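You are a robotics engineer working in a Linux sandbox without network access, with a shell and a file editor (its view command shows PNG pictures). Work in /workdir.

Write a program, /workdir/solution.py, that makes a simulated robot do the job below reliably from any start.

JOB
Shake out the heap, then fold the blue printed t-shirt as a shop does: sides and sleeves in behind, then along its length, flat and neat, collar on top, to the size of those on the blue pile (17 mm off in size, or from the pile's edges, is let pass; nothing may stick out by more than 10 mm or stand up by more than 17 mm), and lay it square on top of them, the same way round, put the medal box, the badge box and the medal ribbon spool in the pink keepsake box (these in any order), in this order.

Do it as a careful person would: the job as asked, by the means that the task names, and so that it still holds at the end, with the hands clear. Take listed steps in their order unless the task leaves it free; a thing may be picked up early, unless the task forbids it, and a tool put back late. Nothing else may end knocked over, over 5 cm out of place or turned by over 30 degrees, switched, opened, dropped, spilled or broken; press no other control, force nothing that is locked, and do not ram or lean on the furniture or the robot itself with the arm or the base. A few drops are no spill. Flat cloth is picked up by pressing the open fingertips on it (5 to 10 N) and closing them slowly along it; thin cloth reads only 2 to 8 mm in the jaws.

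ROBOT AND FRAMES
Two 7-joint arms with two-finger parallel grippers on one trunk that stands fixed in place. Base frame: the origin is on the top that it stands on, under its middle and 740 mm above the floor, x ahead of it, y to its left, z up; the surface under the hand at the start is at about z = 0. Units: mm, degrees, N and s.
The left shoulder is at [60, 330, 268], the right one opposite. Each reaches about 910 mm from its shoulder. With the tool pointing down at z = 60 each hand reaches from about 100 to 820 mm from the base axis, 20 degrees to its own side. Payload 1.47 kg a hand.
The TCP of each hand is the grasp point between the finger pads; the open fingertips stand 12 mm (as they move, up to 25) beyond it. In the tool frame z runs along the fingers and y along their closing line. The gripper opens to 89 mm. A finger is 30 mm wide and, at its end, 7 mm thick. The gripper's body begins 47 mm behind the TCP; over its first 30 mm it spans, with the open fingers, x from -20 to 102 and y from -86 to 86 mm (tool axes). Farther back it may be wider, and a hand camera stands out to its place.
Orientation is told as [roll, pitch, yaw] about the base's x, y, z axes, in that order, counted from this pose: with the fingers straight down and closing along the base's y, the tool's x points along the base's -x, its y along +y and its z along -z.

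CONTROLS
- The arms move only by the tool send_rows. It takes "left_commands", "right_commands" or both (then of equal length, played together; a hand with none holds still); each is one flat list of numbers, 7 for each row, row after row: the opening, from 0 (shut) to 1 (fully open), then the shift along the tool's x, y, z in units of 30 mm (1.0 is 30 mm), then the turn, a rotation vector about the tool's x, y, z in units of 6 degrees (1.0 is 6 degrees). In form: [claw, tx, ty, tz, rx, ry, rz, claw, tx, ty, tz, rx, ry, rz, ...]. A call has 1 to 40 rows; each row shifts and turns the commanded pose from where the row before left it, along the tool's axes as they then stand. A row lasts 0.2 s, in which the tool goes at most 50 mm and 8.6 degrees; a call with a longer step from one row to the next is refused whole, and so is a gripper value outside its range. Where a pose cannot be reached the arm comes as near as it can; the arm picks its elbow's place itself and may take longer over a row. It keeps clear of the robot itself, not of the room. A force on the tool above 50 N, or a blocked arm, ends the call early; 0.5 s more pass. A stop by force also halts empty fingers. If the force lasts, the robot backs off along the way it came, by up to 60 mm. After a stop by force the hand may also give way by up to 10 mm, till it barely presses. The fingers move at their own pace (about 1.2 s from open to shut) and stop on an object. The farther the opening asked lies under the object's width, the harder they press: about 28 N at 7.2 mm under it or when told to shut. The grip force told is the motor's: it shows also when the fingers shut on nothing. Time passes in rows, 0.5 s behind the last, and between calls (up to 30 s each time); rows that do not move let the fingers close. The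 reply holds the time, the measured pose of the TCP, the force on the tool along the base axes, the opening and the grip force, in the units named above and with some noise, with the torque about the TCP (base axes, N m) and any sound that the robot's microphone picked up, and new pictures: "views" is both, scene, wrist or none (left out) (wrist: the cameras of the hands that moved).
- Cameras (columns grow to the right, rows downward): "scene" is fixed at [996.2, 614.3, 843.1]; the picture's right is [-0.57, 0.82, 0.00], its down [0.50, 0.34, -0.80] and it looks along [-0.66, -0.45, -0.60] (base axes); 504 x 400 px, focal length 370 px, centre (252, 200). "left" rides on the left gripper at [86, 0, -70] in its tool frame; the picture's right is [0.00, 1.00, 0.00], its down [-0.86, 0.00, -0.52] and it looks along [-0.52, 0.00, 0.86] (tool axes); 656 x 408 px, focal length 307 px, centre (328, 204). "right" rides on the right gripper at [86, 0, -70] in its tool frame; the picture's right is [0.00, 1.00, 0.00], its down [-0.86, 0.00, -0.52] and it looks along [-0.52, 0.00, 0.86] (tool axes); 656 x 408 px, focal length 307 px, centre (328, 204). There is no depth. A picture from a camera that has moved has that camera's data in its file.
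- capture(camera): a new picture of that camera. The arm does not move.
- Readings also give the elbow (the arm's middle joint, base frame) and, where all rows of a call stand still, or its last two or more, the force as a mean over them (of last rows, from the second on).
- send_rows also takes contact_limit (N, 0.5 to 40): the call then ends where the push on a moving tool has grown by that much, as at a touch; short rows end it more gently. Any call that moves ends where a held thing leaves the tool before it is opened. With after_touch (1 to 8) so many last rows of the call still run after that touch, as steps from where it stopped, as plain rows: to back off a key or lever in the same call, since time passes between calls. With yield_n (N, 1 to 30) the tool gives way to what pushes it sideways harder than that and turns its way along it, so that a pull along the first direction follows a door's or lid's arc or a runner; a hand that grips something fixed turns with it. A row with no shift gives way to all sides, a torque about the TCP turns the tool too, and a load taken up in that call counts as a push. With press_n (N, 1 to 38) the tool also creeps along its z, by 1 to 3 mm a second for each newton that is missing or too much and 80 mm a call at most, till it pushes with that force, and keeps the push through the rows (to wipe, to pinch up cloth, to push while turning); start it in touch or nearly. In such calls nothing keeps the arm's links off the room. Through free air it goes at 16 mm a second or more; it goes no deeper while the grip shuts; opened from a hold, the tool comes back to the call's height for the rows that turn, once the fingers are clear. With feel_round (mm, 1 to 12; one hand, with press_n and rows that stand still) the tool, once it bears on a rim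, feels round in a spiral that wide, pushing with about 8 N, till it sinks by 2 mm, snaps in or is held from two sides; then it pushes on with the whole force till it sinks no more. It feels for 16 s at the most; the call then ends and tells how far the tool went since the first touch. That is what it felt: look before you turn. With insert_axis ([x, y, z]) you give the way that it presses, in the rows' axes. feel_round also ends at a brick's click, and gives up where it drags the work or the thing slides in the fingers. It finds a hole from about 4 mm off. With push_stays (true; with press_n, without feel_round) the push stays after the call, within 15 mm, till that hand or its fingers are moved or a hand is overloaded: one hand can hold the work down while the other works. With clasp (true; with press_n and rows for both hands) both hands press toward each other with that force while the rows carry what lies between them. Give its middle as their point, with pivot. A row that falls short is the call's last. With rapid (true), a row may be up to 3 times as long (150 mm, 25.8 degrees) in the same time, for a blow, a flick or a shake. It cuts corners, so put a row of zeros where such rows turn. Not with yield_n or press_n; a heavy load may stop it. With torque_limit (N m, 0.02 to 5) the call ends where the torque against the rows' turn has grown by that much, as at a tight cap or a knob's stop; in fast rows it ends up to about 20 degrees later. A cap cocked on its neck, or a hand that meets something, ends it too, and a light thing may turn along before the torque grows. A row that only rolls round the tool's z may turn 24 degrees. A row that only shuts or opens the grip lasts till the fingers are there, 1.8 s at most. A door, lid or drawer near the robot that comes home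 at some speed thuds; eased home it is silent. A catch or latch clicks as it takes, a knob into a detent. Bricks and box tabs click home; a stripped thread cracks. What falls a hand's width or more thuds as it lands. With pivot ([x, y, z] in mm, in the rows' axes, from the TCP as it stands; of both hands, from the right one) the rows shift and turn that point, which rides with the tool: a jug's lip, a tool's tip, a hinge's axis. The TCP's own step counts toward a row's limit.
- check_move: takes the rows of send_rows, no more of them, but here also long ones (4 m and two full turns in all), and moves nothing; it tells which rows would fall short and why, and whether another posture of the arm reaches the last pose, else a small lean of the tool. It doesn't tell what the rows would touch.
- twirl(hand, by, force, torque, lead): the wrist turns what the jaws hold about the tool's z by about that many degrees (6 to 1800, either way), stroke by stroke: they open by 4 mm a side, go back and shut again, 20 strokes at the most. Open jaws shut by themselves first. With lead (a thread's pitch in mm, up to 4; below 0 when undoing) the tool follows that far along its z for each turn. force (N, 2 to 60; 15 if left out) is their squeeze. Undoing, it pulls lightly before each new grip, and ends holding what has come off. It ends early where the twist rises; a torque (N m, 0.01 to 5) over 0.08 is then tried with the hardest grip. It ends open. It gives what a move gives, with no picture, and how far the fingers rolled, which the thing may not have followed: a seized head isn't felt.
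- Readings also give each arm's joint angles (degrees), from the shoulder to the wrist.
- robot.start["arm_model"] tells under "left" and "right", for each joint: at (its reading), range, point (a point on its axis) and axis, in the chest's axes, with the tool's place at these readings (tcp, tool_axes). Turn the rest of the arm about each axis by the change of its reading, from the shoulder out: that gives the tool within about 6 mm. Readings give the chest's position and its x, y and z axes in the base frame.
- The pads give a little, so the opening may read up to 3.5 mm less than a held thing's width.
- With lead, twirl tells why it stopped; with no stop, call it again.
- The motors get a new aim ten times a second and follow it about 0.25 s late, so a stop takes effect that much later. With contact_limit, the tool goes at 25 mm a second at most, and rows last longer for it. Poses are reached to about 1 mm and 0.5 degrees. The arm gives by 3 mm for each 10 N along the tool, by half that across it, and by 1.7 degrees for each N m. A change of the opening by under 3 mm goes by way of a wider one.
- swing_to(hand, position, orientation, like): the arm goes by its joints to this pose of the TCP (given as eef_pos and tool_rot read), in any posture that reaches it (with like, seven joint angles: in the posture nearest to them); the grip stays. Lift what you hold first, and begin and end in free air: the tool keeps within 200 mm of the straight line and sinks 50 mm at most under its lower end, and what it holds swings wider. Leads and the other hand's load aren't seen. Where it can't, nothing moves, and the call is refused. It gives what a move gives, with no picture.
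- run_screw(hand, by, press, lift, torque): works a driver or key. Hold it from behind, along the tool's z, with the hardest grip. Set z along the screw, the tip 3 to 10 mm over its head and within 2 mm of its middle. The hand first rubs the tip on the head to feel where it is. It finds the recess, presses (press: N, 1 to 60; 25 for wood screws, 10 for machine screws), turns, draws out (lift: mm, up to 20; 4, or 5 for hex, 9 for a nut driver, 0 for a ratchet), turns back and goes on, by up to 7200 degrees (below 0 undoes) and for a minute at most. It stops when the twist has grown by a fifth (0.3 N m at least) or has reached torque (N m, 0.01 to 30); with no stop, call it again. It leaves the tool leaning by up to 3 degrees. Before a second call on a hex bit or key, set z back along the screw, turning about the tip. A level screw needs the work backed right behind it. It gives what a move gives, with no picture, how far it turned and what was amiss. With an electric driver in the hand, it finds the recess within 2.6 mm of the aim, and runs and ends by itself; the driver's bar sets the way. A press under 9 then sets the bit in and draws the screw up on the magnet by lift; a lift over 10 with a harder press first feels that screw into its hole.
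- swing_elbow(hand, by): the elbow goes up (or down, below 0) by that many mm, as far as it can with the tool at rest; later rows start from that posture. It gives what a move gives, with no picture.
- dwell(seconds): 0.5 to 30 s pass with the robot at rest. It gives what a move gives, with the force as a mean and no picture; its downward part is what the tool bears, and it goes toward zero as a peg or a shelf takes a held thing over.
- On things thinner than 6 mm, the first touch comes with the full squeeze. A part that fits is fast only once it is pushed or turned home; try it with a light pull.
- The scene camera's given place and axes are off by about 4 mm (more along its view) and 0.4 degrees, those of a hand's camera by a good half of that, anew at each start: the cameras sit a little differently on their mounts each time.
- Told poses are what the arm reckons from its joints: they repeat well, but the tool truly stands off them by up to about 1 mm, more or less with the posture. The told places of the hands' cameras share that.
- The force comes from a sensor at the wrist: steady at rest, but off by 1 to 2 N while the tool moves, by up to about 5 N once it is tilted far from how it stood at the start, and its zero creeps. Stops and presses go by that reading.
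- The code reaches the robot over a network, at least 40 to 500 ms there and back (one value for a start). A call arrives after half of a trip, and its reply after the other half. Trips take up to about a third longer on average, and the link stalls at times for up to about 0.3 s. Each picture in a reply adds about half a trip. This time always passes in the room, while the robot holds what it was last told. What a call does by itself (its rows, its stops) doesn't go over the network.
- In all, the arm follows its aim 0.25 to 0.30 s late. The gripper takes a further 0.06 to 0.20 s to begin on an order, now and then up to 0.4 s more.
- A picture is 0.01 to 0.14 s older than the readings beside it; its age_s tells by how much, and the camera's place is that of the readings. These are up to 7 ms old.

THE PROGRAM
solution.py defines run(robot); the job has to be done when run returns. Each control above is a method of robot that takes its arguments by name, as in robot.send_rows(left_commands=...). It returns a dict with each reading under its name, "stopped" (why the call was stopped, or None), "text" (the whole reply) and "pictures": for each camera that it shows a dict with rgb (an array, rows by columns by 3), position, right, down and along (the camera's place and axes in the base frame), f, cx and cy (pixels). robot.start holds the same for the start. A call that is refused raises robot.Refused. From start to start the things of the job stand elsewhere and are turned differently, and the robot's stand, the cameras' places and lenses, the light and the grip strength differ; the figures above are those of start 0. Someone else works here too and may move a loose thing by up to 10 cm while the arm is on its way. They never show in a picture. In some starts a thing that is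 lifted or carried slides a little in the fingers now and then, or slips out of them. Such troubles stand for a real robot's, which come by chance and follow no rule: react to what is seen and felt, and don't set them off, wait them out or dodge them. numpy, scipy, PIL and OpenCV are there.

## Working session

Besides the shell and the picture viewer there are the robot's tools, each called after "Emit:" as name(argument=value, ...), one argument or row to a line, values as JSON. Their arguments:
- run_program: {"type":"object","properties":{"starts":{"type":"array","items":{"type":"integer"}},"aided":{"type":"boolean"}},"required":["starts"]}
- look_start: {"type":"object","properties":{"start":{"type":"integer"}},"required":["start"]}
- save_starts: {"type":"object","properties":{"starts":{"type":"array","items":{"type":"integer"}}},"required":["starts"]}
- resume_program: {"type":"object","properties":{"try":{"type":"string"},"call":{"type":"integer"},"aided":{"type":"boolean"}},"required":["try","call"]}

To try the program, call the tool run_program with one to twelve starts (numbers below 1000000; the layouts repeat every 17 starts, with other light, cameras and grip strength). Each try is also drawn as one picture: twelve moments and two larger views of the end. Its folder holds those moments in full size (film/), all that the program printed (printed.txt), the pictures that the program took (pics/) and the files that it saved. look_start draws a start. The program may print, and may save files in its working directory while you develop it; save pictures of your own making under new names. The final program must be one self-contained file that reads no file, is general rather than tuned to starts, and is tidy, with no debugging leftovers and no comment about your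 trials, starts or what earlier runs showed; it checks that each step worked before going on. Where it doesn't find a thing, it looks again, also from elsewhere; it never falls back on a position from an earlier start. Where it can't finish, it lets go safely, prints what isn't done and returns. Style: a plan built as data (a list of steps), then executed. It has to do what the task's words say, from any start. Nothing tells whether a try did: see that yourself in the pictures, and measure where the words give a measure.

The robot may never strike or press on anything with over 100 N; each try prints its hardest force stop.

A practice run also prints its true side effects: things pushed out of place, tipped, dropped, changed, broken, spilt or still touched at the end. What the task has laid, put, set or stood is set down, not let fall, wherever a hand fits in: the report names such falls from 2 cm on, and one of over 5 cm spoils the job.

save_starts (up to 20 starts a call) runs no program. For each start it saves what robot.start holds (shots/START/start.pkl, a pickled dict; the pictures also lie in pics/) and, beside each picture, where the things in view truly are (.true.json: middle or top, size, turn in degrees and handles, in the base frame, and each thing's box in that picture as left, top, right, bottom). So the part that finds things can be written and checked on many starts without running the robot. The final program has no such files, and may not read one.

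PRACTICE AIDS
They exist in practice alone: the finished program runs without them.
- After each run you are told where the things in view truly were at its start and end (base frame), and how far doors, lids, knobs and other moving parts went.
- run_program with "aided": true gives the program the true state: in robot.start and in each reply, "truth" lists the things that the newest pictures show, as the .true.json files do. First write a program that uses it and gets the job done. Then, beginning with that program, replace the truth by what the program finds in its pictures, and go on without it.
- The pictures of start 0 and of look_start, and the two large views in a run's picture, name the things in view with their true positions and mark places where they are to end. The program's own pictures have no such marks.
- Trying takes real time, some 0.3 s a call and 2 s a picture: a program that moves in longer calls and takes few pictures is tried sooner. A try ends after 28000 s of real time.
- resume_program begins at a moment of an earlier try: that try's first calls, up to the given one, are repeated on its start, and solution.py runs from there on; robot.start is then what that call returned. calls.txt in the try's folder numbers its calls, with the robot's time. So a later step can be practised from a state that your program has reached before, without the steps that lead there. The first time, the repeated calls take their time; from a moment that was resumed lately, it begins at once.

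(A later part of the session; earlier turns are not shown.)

```bash
cd /workdir && cat src/a_rig.py src/b_see.py
```

```text
"""Shake out a t-shirt, fold it and lay it on the pile, then put three keepsakes in their box.

Places on the table are complex numbers, x + iy in mm of the base frame. Directions are complex numbers of length 1.
"""
from collections import namedtuple
from contextlib import suppress
from itertools import permutations

import cv2
import numpy as np
from scipy import ndimage as ndi
from scipy.optimize import least_squares
from scipy.spatial import cKDTree
from scipy.spatial.transform import Rotation


class Trouble(Exception):
    """A move or a step did not come out as meant."""


def turn(degrees):
    return np.exp(1j * np.radians(degrees))


def heading(z):
    return np.angle(z, deg=True)


def unit(z):
    return z / (np.abs(z) + 1e-9)


def wrap(angle, period=360.0):
    return (angle + period / 2) % period - period / 2


def xy(z):
    return np.stack([np.real(z), np.imag(z)], -1)


def xyz(z, height):
    return np.stack(np.broadcast_arrays(np.real(z), np.imag(z), height), -1).astype(float)


# ---------------------------------------------------------------- arms

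HANDS = ("left", "right")
SIDE = {"left": 1, "right": -1}
OTHER = {"left": "right", "right": "left"}
SHOULDER = {"left": 60 + 330j, "right": 60 - 330j}
SHOULDER_Z = 268.0
FINGER = 25.0                   # from the TCP to the tips of nearly shut fingers
STROKE = 89.0
WRIST_BACK, WRIST_IN, UPPER_ARM, FOREARM = 247.0, 76.0, 297.0, 351.0
NEAREST, FARTHEST = 262.0, 615.0
WRIST_TURN = 160.0
DOWN = np.diag([-1.0, 1.0, -1.0])

Pace = namedtuple("Pace", "mm degrees")
SLOW, STEADY, BRISK, SHAKE = Pace(20, 8), Pace(45, 8), Pace(80, 17), Pace(148, 24)


class Pose(namedtuple("Pose", "at z spin lean gap")):
    """Fingertips at (at, z), the camera on side `spin`, the fingers leaning by `lean` degrees, `gap` mm apart."""

    def axes(self):
        tilt = Rotation.from_rotvec(np.radians([np.imag(self.lean), -np.real(self.lean), 0]))
        return (tilt * Rotation.from_euler("z", 180 + self.spin, degrees=True)).as_matrix() @ DOWN

    def tcp(self):
        return xyz(self.at, self.z) - FINGER * self.axes()[:, 2]

    def but(self, **changes):
        return self._replace(**changes)

    def toward(self, goal, share):
        return Pose(*(a + (b - a) * share for a, b in zip(self, goal)))


def pressing(pose):
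    """The pose lowered by as much as the fingertips draw back at its opening."""
    return pose.but(z=pose.z - np.interp(pose.gap, (35, 44, 62, 89), (0, 1.3, 4.3, 12.6)))


def wrist_place(at, z, lean):
    back, tilt = WRIST_BACK + FINGER, np.radians(np.abs(lean))
    return at - back * np.sin(tilt) * unit(lean), z + back * np.cos(tilt)


def overreach(hand, at, z, lean):
    """By how many mm the wrist would be too far from its shoulder or too near to it."""
    wrist, height = wrist_place(at, z, lean)
    arm, tilt = wrist - SHOULDER[hand], np.radians(np.abs(lean))
    along = np.real(arm * np.conj(unit(lean))) * np.sin(tilt) - (height - SHOULDER_Z) * np.cos(tilt)
    across = np.sqrt(np.maximum(np.abs(arm) ** 2 + (height - SHOULDER_Z) ** 2 - along ** 2, 0))
    return np.maximum(0, np.maximum(np.hypot(along, across - WRIST_IN) - FARTHEST, NEAREST - np.abs(arm)))


def twist(hand, at, spin):
    return abs(spin - heading(at - SHOULDER[hand]))


def reach(hand, at, z, spin=0.0, gap=0.0, lean=0j):
    """The pose at this place that leans no more, beyond `lean`, than the arm's length asks for."""
    extra = np.concatenate([-np.arange(45.0), np.arange(80.0) * unit(at - SHOULDER[hand])])
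    return Pose(at, z, spin, lean + extra[np.argmin(10 * overreach(hand, at, z, lean + extra) + np.abs(extra))], gap)


def moved(hand, pose, by=0j, up=0.0):
    return reach(hand, pose.at + by, pose.z + up, pose.spin, pose.gap, pose.lean)


def stances(hand, at, z, closing, gap, slack=0, pitch=0.0):
    """(cost, pose) for the ways to stand with both fingertips level, closing within `slack` degrees of `closing`."""
    pitches = np.arange(-40.0, 41.0, 2.0)
    found = []
    for off in range(-slack, slack + 1, 15):
        for spin in wrap(heading(closing) + 90 + off, 180) + np.array([-180, 0, 180]):
            costs = 10 * overreach(hand, at, z, pitches * turn(spin)) + np.abs(pitches - pitch)
            k = np.argmin(costs)
            if costs[k] < 60 and twist(hand, at, spin) < WRIST_TURN:
                found.append((costs[k] + 0.7 * abs(off) + 0.02 * abs(spin), Pose(at, z, spin, pitches[k] * turn(spin), gap)))
    return sorted(found, key=lambda way: way[0])


def hull(hand, pose):
    """Centres and radii of balls that cover an arm."""
    R, tcp, shoulder = pose.axes(), pose.tcp(), xyz(SHOULDER[hand], SHOULDER_Z)
    head = tcp - WRIST_BACK * R[:, 2]
    inward = np.cross(np.cross(R[:, 2], shoulder - head), R[:, 2])
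    wrist = head + WRIST_IN * inward / np.linalg.norm(inward)
    span = np.linalg.norm(wrist - shoulder)
    way = (wrist - shoulder) / span
    up = np.cross(np.cross(way, (0, 0, 1)), way)
    along = (UPPER_ARM ** 2 - FOREARM ** 2 + span ** 2) / (2 * span)
    elbow = shoulder + along * way + np.sqrt(max(0, UPPER_ARM ** 2 - along ** 2)) * up / np.linalg.norm(up)
    housing, half = shoulder + (45, -55 * SIDE[hand], 82), 40 + 0.18 * pose.gap
    rods = [(tcp + R @ (0, -pose.gap / 2, 10), tcp + R @ (0, pose.gap / 2, 10), 18, 2),
            (tcp + R @ (0, -half, -55), tcp + R @ (0, half, -55), 32, 4),
            (tcp + R @ (30, 0, -70), tcp + R @ (78, 0, -70), 32, 3),
            (tcp + R @ (0, 0, -100), tcp + R @ (0, 0, -160), 46, 3),
            (tcp + R @ (0, 0, -190), head, 54, 3), (head, wrist, 48, 3), (wrist, elbow, 32, 12),
            (elbow, shoulder, 24, 6), (housing, housing, 52, 1)]
    return (np.vstack([np.linspace(a, b, count) for a, b, _, count in rods]),
            np.concatenate([[radius] * count for _, _, radius, count in rods]))


def clearance(poses):
    (a, ra), (b, rb) = (hull(hand, poses[hand]) for hand in HANDS)
    return (np.linalg.norm(a[:, None] - b, axis=2) - ra[:, None] - rb).min()


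class Arms:
    """Moves the hands through legs. A leg maps a hand to its pose at the leg's end; "rows" gives its least rows."""

    def __init__(self, robot):
        self.robot = robot
        self.reply = robot.start
        self.now = {}
        for hand in HANDS:
            self.now[hand] = self.measured(hand, -170.0 * SIDE[hand], min(STROKE, self.width(hand)))

    def width(self, hand):
        return self.reply[hand + "_gripper_width"]

    def force(self, hand):
        return np.array(self.reply[hand + "_wrist_force"])

    def measured(self, hand, spin_near, gap):
        R = Rotation.from_euler("xyz", self.reply[hand + "_tool_rot"], degrees=True).as_matrix() @ DOWN
        tip = np.array(self.reply[hand + "_eef_pos"]) + FINGER * R[:, 2]
        lean = np.degrees(np.arccos(min(1.0, -R[2, 2]))) * unit(complex(R[0, 2], R[1, 2]))
        spun = Pose(0j, 0.0, 0.0, lean, 0.0).axes().T @ R
        spin = spin_near + wrap(-heading(complex(spun[0, 0], spun[1, 0])) - spin_near)
        return Pose(complex(*tip[:2]), tip[2], spin, lean, gap)

    def tracks(self, legs, pace):
        tracks = {hand: [self.now[hand]] for hand in HANDS if any(hand in leg for leg in legs)}
        for leg in legs:
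            spans = {hand: (track[-1], leg.get(hand, track[-1])) for hand, track in tracks.items()}
            step, rows = leg.get("pace", pace), leg.get("rows", 1)
            for a, b in spans.values():
                rows = max(rows, np.linalg.norm(a.tcp() - b.tcp()) / step.mm,
                           1.03 * np.hypot(a.spin - b.spin, abs(a.lean - b.lean)) / step.degrees)
            rows = int(np.ceil(rows - 1e-6))
            for hand, (a, b) in spans.items():
                tracks[hand] += [a.toward(b, k / rows) for k in range(1, rows + 1)]
        return tracks

    @staticmethod
    def commands(tracks):
        out = {}
        for hand, track in tracks.items():
            rows = []
            for a, b in zip(track, track[1:]):
                R = a.axes()
                rows += [np.clip(b.gap / STROKE, 0, 1), *(R.T @ (b.tcp() - a.tcp()) / 30),
                         *(Rotation.from_matrix(R.T @ b.axes()).as_rotvec(degrees=True) / 6)]
            out[hand + "_commands"] = [float(v) for v in rows]
        return out

    def apart(self, legs, margin=0.0):
        """Whether the arms keep clear of each other along these legs."""
        tracks = self.tracks([{**leg, "pace": Pace(35, 15)} for leg in legs], None)
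        least = min(margin, clearance(self.now) - 2)
        return all(clearance({**self.now, **dict(zip(tracks, poses))}) > least for poses in zip(*tracks.values()))

    def can(self, legs):
        """Whether these legs can be played to their end."""
        if not self.apart(legs, 10.0):
            return False
        tracks = self.tracks([{**leg, "pace": Pace(140, 40), "rows": 1} for leg in legs], None)
        try:
            return "every row is in reach" in self.robot.check_move(**self.commands({h: t[:41] for h, t in tracks.items()}))["text"]
        except self.robot.Refused:
            return False

    def route(self, goal):
        """Legs through free air to the goal: low hands first go up, and the arms keep apart."""
        def raised(z):
            return {hand: moved(hand, self.now[hand], up=max(0.0, z - self.now[hand].z)) for hand in goal}

        def via(place, hands=HANDS):
            return [{hand: reach(hand, place(self.now[hand].at, pose.at, SIDE[hand]), max(pose.z, 150.0), pose.spin, pose.gap)
                     for hand, pose in goal.items() if hand in hands}]

        def wider(poses):
            return [{hand: moved(hand, poses[hand], 70j * SIDE[hand]) for hand in goal}]

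        def out(z):
            return [{hand: moved(hand, pose, 1j * (60 + 200 * SIDE[hand] - pose.at.imag)) for hand, pose in raised(z).items()}]

        low = any(self.now[hand].z < 130 for hand in goal)
        start = [raised(150.0)] * low
        beside = via(lambda a, b, side: complex(b.real, 60 + 230 * side))
        detours = [start, start + wider(raised(150.0)), start + wider(goal), start + wider(raised(150.0)) + wider(goal),
                   start + via(lambda a, b, side: complex(a.real, b.imag)), start + via(lambda a, b, side: complex(b.real, a.imag)),
                   [raised(85.0)] * low + out(85.0), [raised(85.0)] * low + out(85.0) + beside, wider(raised(60.0))]
        detours += [start + [{hand: goal[hand]}] for hand in goal]
        for margin in (10.0, 0.0):
            for detour in detours:
                if self.apart(detour + [goal], margin):
                    return detour + [goal]
        return start + [goal]

    def move(self, *legs, pace=STEADY, views=None, **options):
        """Plays the legs. Returns whether a contact_limit ended them; any other early end is a Trouble."""
        if not self.apart(legs):
            raise Trouble("the arms would meet")
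        tracks = self.tracks(legs, pace)
        count = len(next(iter(tracks.values()))) - 1
        if any(leg.get("pace", pace).mm > 50 for leg in legs):
            options["rapid"] = True
        for first in range(0, count, 40):
            part = {hand: track[first:first + 41] for hand, track in tracks.items()}
            if views and first + 40 >= count:
                options["views"] = views
            try:
                self.reply = self.robot.send_rows(**self.commands(part), **options)
            except self.robot.Refused as refusal:
                raise Trouble(f"a move was refused: {refusal}")
            stopped = self.reply["stopped"] or ("out of reach" in self.reply["text"] and "a pose was out of reach")
            for hand, track in part.items():
                self.now[hand] = track[-1]
                here = self.reply[hand + "_eef_pos"]
                if stopped or np.linalg.norm(track[-1].tcp() - here) > 25:
                    last = min(track[:0:-1], key=lambda pose: np.linalg.norm(pose.tcp() - here))
                    self.now[hand] = self.measured(hand, last.spin, last.gap)
            if stopped:
                if "contact_limit" in options and "change" in stopped:
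                    return True
                raise Trouble(stopped)
        return False

    def take_bearings(self, hand):
        self.now[hand] = self.measured(hand, self.now[hand].spin, self.now[hand].gap)

    def shifted(self, hands, by=0j, up=0.0, **changes):
        return {hand: self.now[hand].but(at=self.now[hand].at + by, z=self.now[hand].z + up, **changes) for hand in hands}

    def pictures(self):
        return [{key: np.asarray(value) for key, value in picture.items()}
                for name, picture in self.reply["pictures"].items() if name in HANDS]


# ---------------------------------------------------------------- seeing

ORIGIN, CELL, CELLS = 0 - 520j, 2.0, (370, 600)
GRID = ORIGIN + CELL * (np.arange(CELLS[0])[:, None] + 1j * np.arange(CELLS[1]))
FINGER_SHADE = np.array([[.38, .15], [.33, .37], [.45, .68], [1.0, .68], [.83, .52], [.74, .47], [.50, .14]])


def project(picture, points):
    offset = points - picture["position"]
    depth = np.maximum(offset @ picture["along"], 1e-6)
    return (picture["cx"] + picture["f"] * (offset @ picture["right"]) / depth
            + 1j * (picture["cy"] + picture["f"] * (offset @ picture["down"]) / depth))


def ground(picture, pixel, height):
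    """Where the ray through a pixel meets the level plane at this height."""
    u, v = (np.real(pixel) - picture["cx"]) / picture["f"], (np.imag(pixel) - picture["cy"]) / picture["f"]
    ray = [picture["along"][k] + u * picture["right"][k] + v * picture["down"][k] for k in range(3)]
    return complex(*picture["position"][:2]) + (ray[0] + 1j * ray[1]) * (height - picture["position"][2]) / np.minimum(ray[2], -1e-6)


def pixels(picture):
    rows, columns = picture["rgb"].shape[:2]
    return np.arange(columns) + 0.5 + 1j * (np.arange(rows)[:, None] + 0.5)


def from_above(picture, image, height):
    pixel = project(picture, xyz(GRID, height)) - (0.5 + 0.5j)
    return cv2.remap(image, pixel.real.astype(np.float32), pixel.imag.astype(np.float32), cv2.INTER_LINEAR)


def cell_of(z):
    index = np.rint((z - ORIGIN) / CELL)
    return np.clip(index.real.astype(int), 0, CELLS[0] - 1), np.clip(index.imag.astype(int), 0, CELLS[1] - 1)


def unshaded(picture):
    """1 where the open fingers leave the view free."""
    free = np.ones(picture["rgb"].shape[:2], np.float32)
    for side in (1, -1):
        cv2.fillPoly(free, [np.int32(FINGER_SHADE * (side, 1) * picture["f"] + (picture["cx"], picture["cy"]))], 0)
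    return free


def balanced(picture):
    """The picture with the grey of the table made neutral and of brightness 1."""
    rgb = cv2.GaussianBlur(picture["rgb"].astype(np.float32), (0, 0), 0.7) + 4
    grey = rgb[(rgb.max(2) < 1.3 * rgb.min(2)) & (rgb.min(2) > 60)]
    return rgb / (np.median(grey, axis=0) if len(grey) else np.float32(140))


COLOURS = {
    "shirt": lambda r, g, b: (b > 1.45 * r) & (g > 1.22 * r) & (b > 1.06 * g) & (g - r > 0.33 * (b - r)) & (b > 0.18),
    "navy": lambda r, g, b: (b > 1.3 * g) & (b > 1.2 * r) & (b > 0.15) & (g - r < 0.33 * (b - r)),
    "yellow": lambda r, g, b: (b < 0.62 * g) & (g > 0.8 * r) & (g > 0.3),
    "pink": lambda r, g, b: (r > 2 * g) & (b > 1.15 * g) & (r > 0.25),
    "wood": lambda r, g, b: (r > 1.12 * g) & (g > 1.14 * b) & (r < 1.8 * g) & (r > 0.4),
    "laden wood": lambda *rgb: COLOURS["wood"](*rgb) | COLOURS["navy"](*rgb) | COLOURS["yellow"](*rgb),
}


def coloured(rgb, colour):
    return COLOURS[colour](*np.moveaxis(rgb, -1, 0))


def blobs(mask, count=3):
    labels, _ = ndi.label(mask)
    sizes = np.bincount(labels.ravel())[1:]
    return [labels == k + 1 for k in np.argsort(-sizes)[:count] if sizes[k] > 25]


class Block(namedtuple("Block", "at way length width foot top")):
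    """An upright box; `way` is the direction of its length."""

    def corners(self):
        return self.at + self.way * (np.array([1, 1, -1, -1]) * self.length + np.array([1j, -1j, -1j, 1j]) * self.width) / 2

    def distance(self, z):
        """How far places lie outside its footprint; below 0 inside."""
        own = (z - self.at) / self.way
        a, b = np.abs(np.real(own)) - self.length / 2, np.abs(np.imag(own)) - self.width / 2
        return np.hypot(np.maximum(a, 0), np.maximum(b, 0)) + np.minimum(np.maximum(a, b), 0)


def fit_block(picture, blob, block, outline=None):
    """The block moved so that its silhouette fits the blob best, and the misfit in mm."""
    ways = turn(np.arange(0, 360, 10))[:, None].conj()
    hull = cv2.convexHull(np.int32(np.argwhere(blob)[:, ::-1]))[:, 0] @ (1, 1j) + (0.5 + 0.5j)
    seen = (hull * ways).real.max(1) + 0.5
    scale = np.linalg.norm(xyz(block.at, block.top) - picture["position"]) / picture["f"]
    own = block.corners() - block.at if outline is None else outline

    def misfit(p):
        corners = block.at + complex(p[0], p[1]) + turn(p[2]) * own
        drawn = project(picture, np.vstack([xyz(corners, block.foot), xyz(corners, block.top)]))
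        return scale * ((drawn * ways).real.max(1) - seen)

    best = min((least_squares(misfit, [1, 1, angle], loss="soft_l1", f_scale=2.0, max_nfev=30)
                for angle in range(30, 180 if outline is None else 360, 60)), key=lambda fit: fit.cost)
    return block._replace(at=block.at + complex(*best.x[:2]), way=turn(best.x[2])), np.abs(best.fun).mean()


def within(z, region):
    low, high = region
    return (z.real > low.real) & (z.real < high.real) & (z.imag > low.imag) & (z.imag < high.imag)


def find_block(picture, colour, shapes, region, floor=lambda at: 0.0, tolerance=5.0, outline=None):
    """The best fitting box of this colour and of one of these (length, width, height) in the region, or None."""
    mask = coloured(balanced(picture), colour) & within(ground(picture, pixels(picture), 20.0), region)
    fits = []
    for blob in blobs(ndi.binary_opening(ndi.binary_fill_holes(ndi.binary_closing(mask, iterations=4)), iterations=2)):
        for rank, (length, width, height) in enumerate(shapes):
            at = ground(picture, pixels(picture)[blob].mean(), height)
            block, misfit = fit_block(picture, blob, Block(at, 1 + 0j, length, width, floor(at), floor(at) + height), outline)
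            fits.append((misfit + 2 * (rank > 0), block))
    fits = [fit for fit in fits if fit[0] < tolerance]
    return min(fits, key=lambda fit: fit[0])[1] if fits else None


def find_disc(picture, diameter, height, region, floor):
    """An upright cylinder with a white top that is brighter all round than what lies beside it, or None."""
    rgb = from_above(picture, balanced(picture), height + 4.0)
    white = np.minimum(rgb[..., 0], 1.15 * rgb.min(2))
    radius = diameter / 2 / CELL
    offsets = np.arange(-16, 17)[:, None] + 1j * np.arange(-16, 17)

    def sector(k, inner, outer):
        part = (np.abs(offsets) >= inner) & (np.abs(offsets) <= outer) & (np.abs(wrap(heading(offsets) - 45 * k)) <= 30)
        return cv2.filter2D(white, -1, np.float32(part / part.sum()))

    inside = np.array([sector(k, 0, radius - 1) for k in range(8)])
    steps = np.array([sector(k, radius - 2.5, radius - 0.5) - sector(k, radius + 0.5, radius + 2.5) for k in range(8)])
    score = (steps.mean(0) - 2 * inside.std(0)) * (inside.min(0) > 0.9) * (steps.min(0) > 0.02) * within(GRID, region)
    if score.max() < 0.1:
        return None
    peak = (score > 0.8 * score.max()) & (np.abs(GRID - GRID.flat[score.argmax()]) < 6)
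    at = np.average(GRID[peak], weights=score[peak] - 0.8 * score.max())
    foot = floor(at)
    return Block(ground(picture, project(picture, xyz(at, height + 4.0)), foot + height), 1 + 0j, diameter, diameter, foot, foot + height)
```

```bash
cd /workdir && cat src/c_shirt.py src/d_job.py
```

```text
# ---------------------------------------------------------------- the shirt's outline

# The flat shirt as u + iv: u from its middle line, v from the neck down. The half with u >= 0.
SLEEVE_TIP, CUFF_END, ARMPIT, HEM_CORNER = 248 + 113j, 205 + 187j, 160 + 180j, 154 + 430j
HALF_SHIRT = [13j, 30 + 10j, 54 - 2j, 150 + 44j, SLEEVE_TIP, CUFF_END, ARMPIT, HEM_CORNER, 430j]
MIDDLE, PRINT, LOW_PRINT = 215j, (-70 + 85j, 70 + 235j), (-90 + 195j, 90 + 240j)
RIM_STEP = 6.0


def flat_shirt():
    """Its corners, points all round its rim, their outward normals and a picture of it at 2 mm a cell."""
    corners = np.array(HALF_SHIRT + [-np.conj(z) for z in HALF_SHIRT[-2:0:-1]])
    rim, normals = [], []
    for a, b in zip(corners, np.roll(corners, -1)):
        count = round(abs(b - a) / RIM_STEP)
        rim += [a + (b - a) * (k + 0.5) / count for k in range(count)]
        normals += [-1j * unit(b - a)] * count
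    body = cv2.fillPoly(np.zeros((260, 290), np.uint8), [np.int32(xy(corners + 290 + 40j) / 2)], 1)
    return corners, np.array(rim), np.array(normals), ndi.distance_transform_edt(1 - body) * 2


CORNERS, RIM, RIM_NORMALS, OUTSIDE = flat_shirt()
HEM = (np.abs(RIM.real) < 125) & (RIM.imag > 425)


def off_shirt(own):
    """How far places in the shirt's own frame lie outside the flat shirt."""
    return OUTSIDE[np.clip(own.imag / 2 + 20, 0, 259).astype(int), np.clip(own.real / 2 + 145, 0, 289).astype(int)]


class Lie(namedtuple("Lie", "origin way score")):
    """A place and turn of the flat shirt, and how well the outline bears it out."""

    def place(self, own):
        return self.origin + self.way * own

    def own(self, at):
        return (at - self.origin) / self.way


def large(mask):
    """The parts of the mask that are larger than any piece of the print."""
    labels, _ = ndi.label(mask)
    return mask & (np.bincount(labels.ravel()) > 2500)[labels]


class Cloth:
    """The shirt as the hand cameras show it from above: its cells, its outline and its print."""

    def __init__(self, pictures, allowed, height=3.0):
        seen = np.array([from_above(p, unshaded(p), height) > 0.99 for p in pictures])
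        views = np.array([from_above(p, balanced(p), height) for p in pictures])
        blue = coloured(views, "shirt")
        mask = np.all([~large(s & ~b) for b, s in zip(blue, seen)], 0) & seen.any(0) & allowed
        pieces = [piece for piece in blobs(ndi.binary_opening(mask)) if (piece & blue.any(0)).sum() > 1500]
        if not pieces:
            raise Trouble("the shirt is not to be seen")
        self.mask = ndi.binary_fill_holes(pieces[0])
        self.rgb = (views * seen[..., None]).sum(0) / np.maximum(seen.sum(0), 1)[..., None]
        self.cells = GRID[self.mask]
        self.area = len(self.cells) * CELL ** 2
        self.printed = GRID[ndi.binary_erosion(self.mask, iterations=5) & (self.rgb[..., 0] > 0.7 * self.rgb[..., 2])
                            & (self.rgb[..., 0] > 0.6)]
        fine = cv2.resize(cv2.GaussianBlur(np.float32(self.mask), (0, 0), 1.0), None, fx=2, fy=2) > 0.5
        line = max(cv2.findContours(np.uint8(fine), cv2.RETR_EXTERNAL, cv2.CHAIN_APPROX_NONE)[0], key=len)[:, 0]
        line = ndi.gaussian_filter1d(line - 0.5, 1.5, axis=0, mode="wrap") @ (1j, 1) * CELL / 2 + ORIGIN
        self.normals = -1j * unit(ndi.gaussian_filter1d(xy(line), 4, axis=0, order=1, mode="wrap") @ (1, 1j))
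        self.normals *= np.sign(np.sum((line - line.mean()) * self.normals.conj()).real)
        self.line = line + 0.5 * self.normals

    def nearest(self, at):
        return self.line[np.argmin(np.abs(self.line - at))]

    def inward(self, at, radius=45.0):
        return unit(self.cells[np.abs(self.cells - self.nearest(at)) < radius].mean() - at)

    def sharpness(self):
        """For each point of the outline: near 1 at a thin tip, 0 on a straight edge, below 0 in a bay."""
        disc = np.float32(np.abs(np.arange(-20, 21)[:, None] + 1j * np.arange(-20, 21)) <= 20)
        return 1 - 2 * cv2.filter2D(np.float32(self.mask), -1, disc / disc.sum())[cell_of(self.line)]

    def lies(self, trusted, count=3):
        """The best ways to lay the flat shirt's rim along the trusted part of the outline."""
        keep = trusted(self.line)
        if keep.sum() < 100:
            return []
        way = self.normals[keep][::14, None] / RIM_NORMALS[::2]
        origin = self.line[keep][::14, None] - way * RIM[::2]
        way, origin, scores = self.fit(way.ravel(), origin.ravel(), keep, RIM, RIM_NORMALS)
        sample = self.cells[trusted(self.cells)][::9]
        scores -= (off_shirt((sample - origin[:, None]) / way[:, None]) > 7).sum(1) * 9 * CELL ** 2 / 60
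        chosen = []
        for k in np.argsort(-scores):
            lie = Lie(origin[k], way[k], scores[k])
            if len(chosen) < count and all(np.abs(lie.place(CORNERS) - other.place(CORNERS)).mean() > 30 for other in chosen):
                chosen.append(lie)
        return chosen

    def follow(self, lie, part):
        """The lie near a known one at which this part of the rim fits best."""
        shifts = (np.arange(-40, 41, 8)[:, None] + 1j * np.arange(-40, 41, 8)).reshape(-1, 1)
        way = lie.way * turn(np.arange(-12, 13, 3)) + 0 * shifts
        origin = lie.place(MIDDLE) + shifts - way * MIDDLE
        way, origin, scores = self.fit(way.ravel(), origin.ravel(), np.s_[:], RIM[part], RIM_NORMALS[part])
        k = np.argmax(scores - 0.3 * np.abs(origin - lie.origin) - 0.3 * np.abs(origin + 430j * way - lie.place(430j)))
        return Lie(origin[k], way[k], scores[k])

    def fit(self, way, origin, keep, rim, rim_normals):
        """Refines the most promising of these turns and places; the score is the length of rim that lies on the outline."""
        line, normals = self.line[keep], self.normals[keep]
        nearest = cKDTree(xy(line)).query(xy(GRID))[1]

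        def agreement(tolerance, every=1):
            placed = way[:, None] * rim[::every] + origin[:, None]
            k = nearest[cell_of(placed)]
            facing = (way[:, None] * rim_normals[::every] * normals[k].conj()).real
            return np.exp(-(np.abs(placed - line[k]) / tolerance) ** 2) * np.clip((facing - 0.6) / 0.3, 0, 1), placed, line[k]

        best = np.argsort(-agreement(10, 2)[0].sum(1))[:500]
        way, origin = way[best], origin[best]
        for tolerance in (14, 12, 10, 8, 7, 7):
            weight, placed, beside = agreement(tolerance)
            pivot = (weight * placed).sum(1) / (weight.sum(1) + 1e-9)
            out = way[:, None] * rim_normals
            slopes = np.stack([out.real, out.imag, (1j * (placed - pivot[:, None]) * out.conj()).real / 100], -1)
            pull = np.einsum("hk,hki,hk->hi", weight, slopes, ((beside - placed) * out.conj()).real)
            step = np.linalg.solve(np.einsum("hk,hki,hkj->hij", weight, slopes, slopes) + 0.3 * np.eye(3), pull[..., None])[..., 0]
            spin = np.exp(1j * step[:, 2] / 100)
            way, origin = way * spin, (origin - pivot) * spin + pivot + step[:, 0] + 1j * step[:, 1]
        return way, origin, RIM_STEP * agreement(7)[0].sum(1)

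    def bare(self, lie):
        """For each point of the rim, whether it lies open on the outline."""
        distance, k = cKDTree(xy(self.line)).query(xy(lie.place(RIM)))
        return (distance < 9) & ((lie.way * RIM_NORMALS * self.normals[k].conj()).real > 0.8)

    def gaps(self, lie):
        """For each point of the rim, how far from it the outline passes."""
        return cKDTree(xy(self.line)).query(xy(lie.place(RIM)))[0]

    def extent(self, lie, side, v, band=8.0):
        """How far the cloth reaches out on one side of the middle line, at `v` from the neck."""
        own = lie.own(self.line)
        return (side * own.real)[np.abs(own.imag - v) < band].max(initial=0)

    def neck(self, lie):
        """The own places of the two ends of the neck's notch, if the outline shows it; else None."""
        own = lie.own(self.line)
        near = own[np.abs(own.imag - 8) < 36]
        a, middle, b = (near[np.abs(near.real - u) < reach] for u, reach in ((50, 30), (0, 12), (-50, 30)))
        if min(len(a), len(middle), len(b)) == 0:
            return None
        a, b = a[np.argmin(a.imag - 0.1 * a.real)], b[np.argmin(b.imag + 0.1 * b.real)]
        depth = middle.imag.min() - (a.imag + b.imag) / 2
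        return (a, b) if (depth > 4 and abs(a - b) > 65) or (self.area > 105000 and middle.imag.min() < 22) else None

    def hem(self, lie):
        """The own v of the end opposite the neck."""
        own = lie.own(self.line)
        return np.median(own.imag[(np.abs(own.real) < 70) & (own.imag > min(MIDDLE.imag, own.imag.max() - 50))])

    def block(self, way):
        """The folded cloth as a block that points about this way, from the tips of its collar to its other end."""
        ways = way * turn(np.arange(-40, 40, 0.5))
        straight = np.exp(-(wrap(heading(self.normals / ways[:, None]), 90) / 6) ** 2)
        way = ways[np.argmax(straight.sum(1))]
        own = self.line / way
        facing = [own[(self.normals / (way * out)).real > 0.9] for out in (1, 1j, -1j)]
        end, left, right = np.median(facing[0].real), np.median(facing[1].imag), np.median(facing[2].imag)
        collar = np.mean([own.real[side * (own.imag - (left + right) / 2) > 0].min() for side in (1, -1)])
        return Block(way * complex(end + collar, left + right) / 2, way, end - collar, left - right, 0.0, 25.0)

    def face_up(self, lie):
        own = lie.own(self.printed)
        low = np.abs(own.real[within(own, LOW_PRINT)])
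        return (len(low) > 15 and np.percentile(low, 95) < 56) or (within(own, PRINT).sum() > 60 and self.neck(lie) is not None)

    def flaws(self, lie):
        """The own places along the rim where cloth is missing, and those of cloth that lies beyond it."""
        gap = ndi.distance_transform_edt(~self.mask)[cell_of(lie.place(RIM))] * CELL
        own = lie.own(self.line)
        return RIM[gap > 14], own[off_shirt(own) > 14]


# ---------------------------------------------------------------- the job

RIGHT_HALF = (170 - 500j, 700 + 120j)
LEFT_HALF = (280 + 200j, 720 + 680j)
TABLE = (60 - 470j, 700 + 620j)
KEEPSAKES = {                   # colour, size, place in the box (along, across), jaws close along the box
    "medal box": ("navy", (55, 40, 22), -42 - 12j, False),
    "badge box": ("yellow", (50, 36, 24), 42 - 12j, False),
    "medal ribbon spool": (None, (36, 36, 26), 33j, True),
}
PILE_SIZE, PILE_TOP = (229.0, 189.0), 50.0
PILE_OUTLINE = np.array([z for half in (-110 + 53j, -90 + 88j, 94 + 87j, 107 + 76j) for z in (half, np.conj(half))])
BOARD_SIZE, BOX_SIZE, BOX_FLOOR = (140, 130, 8), (170, 130, 45), 4.0
CARRY_Z = 70.0

PINCH_GAP, PINCH_Z, INSET = 35.0, 2.5, 18.0
LANE, HANG_Z, LAY_TOWARD, LAY_AWAY = 80.0, 450.0, (640.0, 240.0), (205.0, 595.0)
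SHOULDER_GRIP, HEM_GRIP, WIDEST, ROUNDS = 90.0, 138 + 412j, 540.0, 14
FOLD_LINE, LENGTH_LINE, ARCH, FOLD_LEAN = 91.0, 237.0, 0.8, 30.0
TURNING_PLACE, LONGEST_REACH = 410 + 105j, 912.0
CORNER_HOLD, CORNER_LEAN, ALL_LAYERS = 66.0, {"left": -2.0, "right": 8.0}, 4.8
GRIPS = RIM - INSET * RIM_NORMALS
ROOMY = np.abs(GRIPS[:, None] - RIM).min(1) > INSET - 2.5


class Job:
    def __init__(self, robot):
        self.arms = Arms(robot)
        self.pile = self.board = self.box = self.lie = self.packet = None
        self.draws, self.flipped, self.on_pile = 0, True, False
        self.things = {}
        self.folded = []
        self.trusted = lambda at: at.real > 0
        self.chance = np.random.default_rng(1)

    # ------------------------------------------------------------ looking

    def overhead(self, hand, at, z=450.0):
        return Pose(at, z, 0.0, 24 + 0j, STROKE)

    def aside(self, hand):
        return reach(hand, complex(420, LANE + 330 * SIDE[hand]), 400.0, 0.0, STROKE)

    def views(self, places, z=450.0):
        goal = {hand: self.overhead(hand, at, z) for hand, at in places.items()}
        self.arms.move(*self.arms.route(goal), pace=BRISK, views="wrist")
        return dict(zip([name for name in self.arms.reply["pictures"] if name in HANDS], self.arms.pictures()))

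    def survey(self):
        for left, right in ((470 + 400j, 470 - 230j), (520 + 480j, 520 - 300j), (430 + 330j, 430 - 150j)):
            pictures = self.views({"left": left, "right": right}, 430.0)
            self.pile = self.pile or self.find_pile(pictures["left"])
            self.board = self.board or find_block(pictures["right"], "laden wood", [BOARD_SIZE], RIGHT_HALF, tolerance=8)
            self.box = self.box or find_block(pictures["right"], "pink", [BOX_SIZE], RIGHT_HALF)
            for name in KEEPSAKES:
                self.spot(name, pictures["right"])
            if self.pile and self.board and self.box:
                break
        if not (self.pile and self.box):
            raise Trouble("the pile or the keepsake box is not to be seen")

    def find_pile(self, picture):
        """The pile, with `way` pointing from the collar to the fold, which is the end that the print lies nearer to."""
        pile = find_block(picture, "shirt", [(*PILE_SIZE, 28)], LEFT_HALF, lambda at: 15.0, outline=PILE_OUTLINE)
        if pile is None:
            return None
        rgb = from_above(picture, balanced(picture), PILE_TOP)
        printed = GRID[(pile.distance(GRID) < -15) & (rgb[..., 0] > 0.7 * rgb[..., 2])]
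        return pile._replace(way=pile.way * np.sign(((printed.mean() - pile.at) / pile.way).real)) if len(printed) else None

    def floor(self, at):
        if self.box and self.box.distance(at) < 0:
            return BOX_FLOOR
        return self.board.top if self.board and self.board.distance(at) < 0 else 0.0

    def spot(self, name, picture):
        colour, size, _, _ = KEEPSAKES[name]
        if colour:
            shapes = [shape for shape in permutations(size) if shape[0] > shape[1]]
            thing = find_block(picture, colour, shapes, RIGHT_HALF, self.floor, tolerance=4.5)
        else:
            thing = find_disc(picture, size[0], size[2], RIGHT_HALF, self.floor)
        if thing:
            self.things[name] = thing
        return thing

    def look(self, height=3.0):
        pictures = self.views({hand: complex(410, LANE + 150 * SIDE[hand]) for hand in HANDS})
        return self.cloth(list(pictures.values()), height)

    def cloth(self, pictures, height=3.0):
        allowed = within(GRID, TABLE) & (self.pile.distance(GRID) > 10)
        for picture in pictures:
            allowed &= self.pile.distance(ground(picture, project(picture, xyz(GRID, 3.0)), PILE_TOP)) > 10
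        return Cloth(pictures, allowed, height)

    def find_board(self):
        picture = self.views({"right": self.board.at - 30 if self.board else 450 - 160j}, 380.0)["right"]
        self.board = find_block(picture, "laden wood", [BOARD_SIZE], RIGHT_HALF) or self.board

    # ------------------------------------------------------------ keepsakes

    def search(self, name):
        for at in (440 - 230j, 360 - 330j, 520 - 120j, 540 - 330j):
            picture = self.views({"right": at}, 380.0)["right"]
            seen = {other: self.spot(other, picture) for other in KEEPSAKES}
            if seen[name]:
                return seen[name]
        raise Trouble(f"the {name} is not to be seen")

    def grasp_for(self, name, thing):
        """The pose that takes the thing with the most room for the fingers, and the width that the jaws will meet."""
        if KEEPSAKES[name][0]:
            ways = [(1j * thing.way, thing.width, 0), (thing.way, thing.length, 12)]
        else:
            ways = [(turn(angle), thing.width, 0) for angle in range(0, 180, 30)]
        others = [other for key, other in self.things.items() if key != name]
        options = []
        for closing, width, extra in ways:
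            fingers = thing.at + closing * np.outer([1, -1], width / 2 + np.array([24 - 15j, 24, 24 + 15j, 10 - 15j, 10 + 15j]))
            room = min([np.abs(self.box.distance(fingers)).min()] + [other.distance(fingers).min() for other in others])
            for cost, pose in stances("right", thing.at, thing.foot + 5, closing, min(STROKE, width + 24)):
                options.append((cost + extra + 6 * max(0, 6 - room), pose, width))
        if not options:
            raise Trouble(f"the {name} is out of reach")
        return min(options, key=lambda option: option[0])[1:]

    def take(self, name):
        """Picks a keepsake up. Returns the pose in which it was gripped and the thing as it stood."""
        arms, thing = self.arms, self.things.get(name) or self.search(name)
        for _ in range(5):
            grasp, width = self.grasp_for(name, thing)
            arms.move(*arms.route({"right": grasp.but(z=140.0, gap=STROKE)}), {"right": grasp.but(z=100.0, gap=STROKE)},
                      pace=BRISK, views="wrist")
            before, thing = thing, self.spot(name, arms.pictures()[0])
            if thing and abs(thing.at - before.at) < 12:
                break
            thing = thing or self.search(name)
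        else:
            raise Trouble(f"the {name} does not stay where it is seen")
        grasp, width = self.grasp_for(name, thing)
        arms.move({"right": grasp.but(z=80.0)}, {"right": grasp.but(z=thing.top + 10)})
        if arms.move({"right": grasp}, contact_limit=8):
            raise Trouble(f"a finger came down on something beside the {name}")
        arms.move({"right": grasp.but(gap=0.0)}, {"right": grasp.but(z=grasp.z + 6, gap=0.0)})
        if abs(arms.width("right") + 1.5 - width) > 6:
            raise Trouble(f"the {name} is not well in the jaws")
        return grasp, thing

    def set_down(self, name, grasp, thing, at, closing, floor):
        arms = self.arms
        pitch = (grasp.lean / turn(grasp.spin)).real
        spins = [spin for spin in wrap(heading(closing) + 90, 180) + np.array([-180, 0, 180]) if twist("right", at, spin) < WRIST_TURN]
        spin = min(spins, key=lambda spin: overreach("right", at, 20, pitch * turn(spin)) + 0.05 * abs(spin - grasp.spin))
        goal = Pose(at, floor + grasp.z - thing.foot, spin, pitch * turn(spin), 0.0)
        arms.move({"right": grasp.but(z=CARRY_Z, gap=0.0)}, {"right": goal.but(z=CARRY_Z)}, {"right": goal.but(z=goal.z + 22)})
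        width = arms.width("right")
        if width < 10:
            raise Trouble(f"the {name} has left the jaws")
        arms.move({"right": goal.but(z=goal.z - 3)}, pace=Pace(3, 8), contact_limit=4)
        free = arms.now["right"].but(gap=min(STROKE, width + 16))
        arms.move({"right": free}, {"right": free.but(z=100.0)}, {"right": free.but(z=110.0, gap=STROKE)}, {"rows": 4}, views="wrist")
        return self.spot(name, arms.pictures()[0])

    def release_keepsake(self):
        """Lowers whatever the right hand may hold till it rests, and frees the hand."""
        arms = self.arms
        if arms.now["right"].gap == 0 and arms.width("right") > 10:
            arms.move({"right": arms.now["right"].but(z=2.0)}, pace=Pace(4, 8), contact_limit=4)
        free = arms.now["right"].but(gap=min(STROKE, arms.width("right") + 16))
        arms.move({"right": free}, {"right": free.but(z=max(free.z, 110.0))})

    def bring(self, name, destination, arrived):
        for _ in range(5):
            try:
                grasp, thing = self.take(name)
                thing = self.set_down(name, grasp, thing, *destination()) or self.search(name)
            except Trouble as trouble:
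                print(f"{name}: {trouble}")
                self.release_keepsake()
                thing = self.search(name)
            if arrived(thing):
                return
        raise Trouble(f"the {name} would not be moved")

    def set_aside(self, name):
        """Stands a keepsake where the shirt will not sweep over it."""
        def free_place():
            places = (np.arange(300, 660, 10)[:, None] + 1j * np.arange(-410, -190, 10)).ravel()
            room = np.min([self.box.distance(places) - 58, np.abs(places - SHOULDER["right"]) - NEAREST]
                          + [self.board.distance(places) - 36 for _ in [0] if self.board]
                          + [np.abs(places - other.at) - 70 for key, other in self.things.items() if key != name], 0)
            return places[np.argmin(places.imag + 0.3 * places.real - 20 * np.minimum(room, 0))], 1j, 0.0

        self.bring(name, free_place, lambda thing: thing.at.imag < -185 and self.floor(thing.at) == 0)

    def put_in_box(self, name):
        _, _, slot, lengthwise = KEEPSAKES[name]

        def its_place():
            way = self.box.way * np.sign(self.box.way.real + self.box.way.imag)
            return self.box.at + way * slot, way if lengthwise else 1j * way, BOX_FLOOR

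        self.find_box()
        self.bring(name, its_place, lambda thing: self.box.distance(thing.corners()).max() < 3)

    def find_box(self):
        for offset in (-30, -90 + 60j, 20 + 100j):
            picture = self.views({"right": self.box.at + offset}, 300.0)["right"]
            box = find_block(picture, "pink", [BOX_SIZE], RIGHT_HALF)
            if box:
                self.box = box
                return
        raise Trouble("the keepsake box is not to be seen")
```

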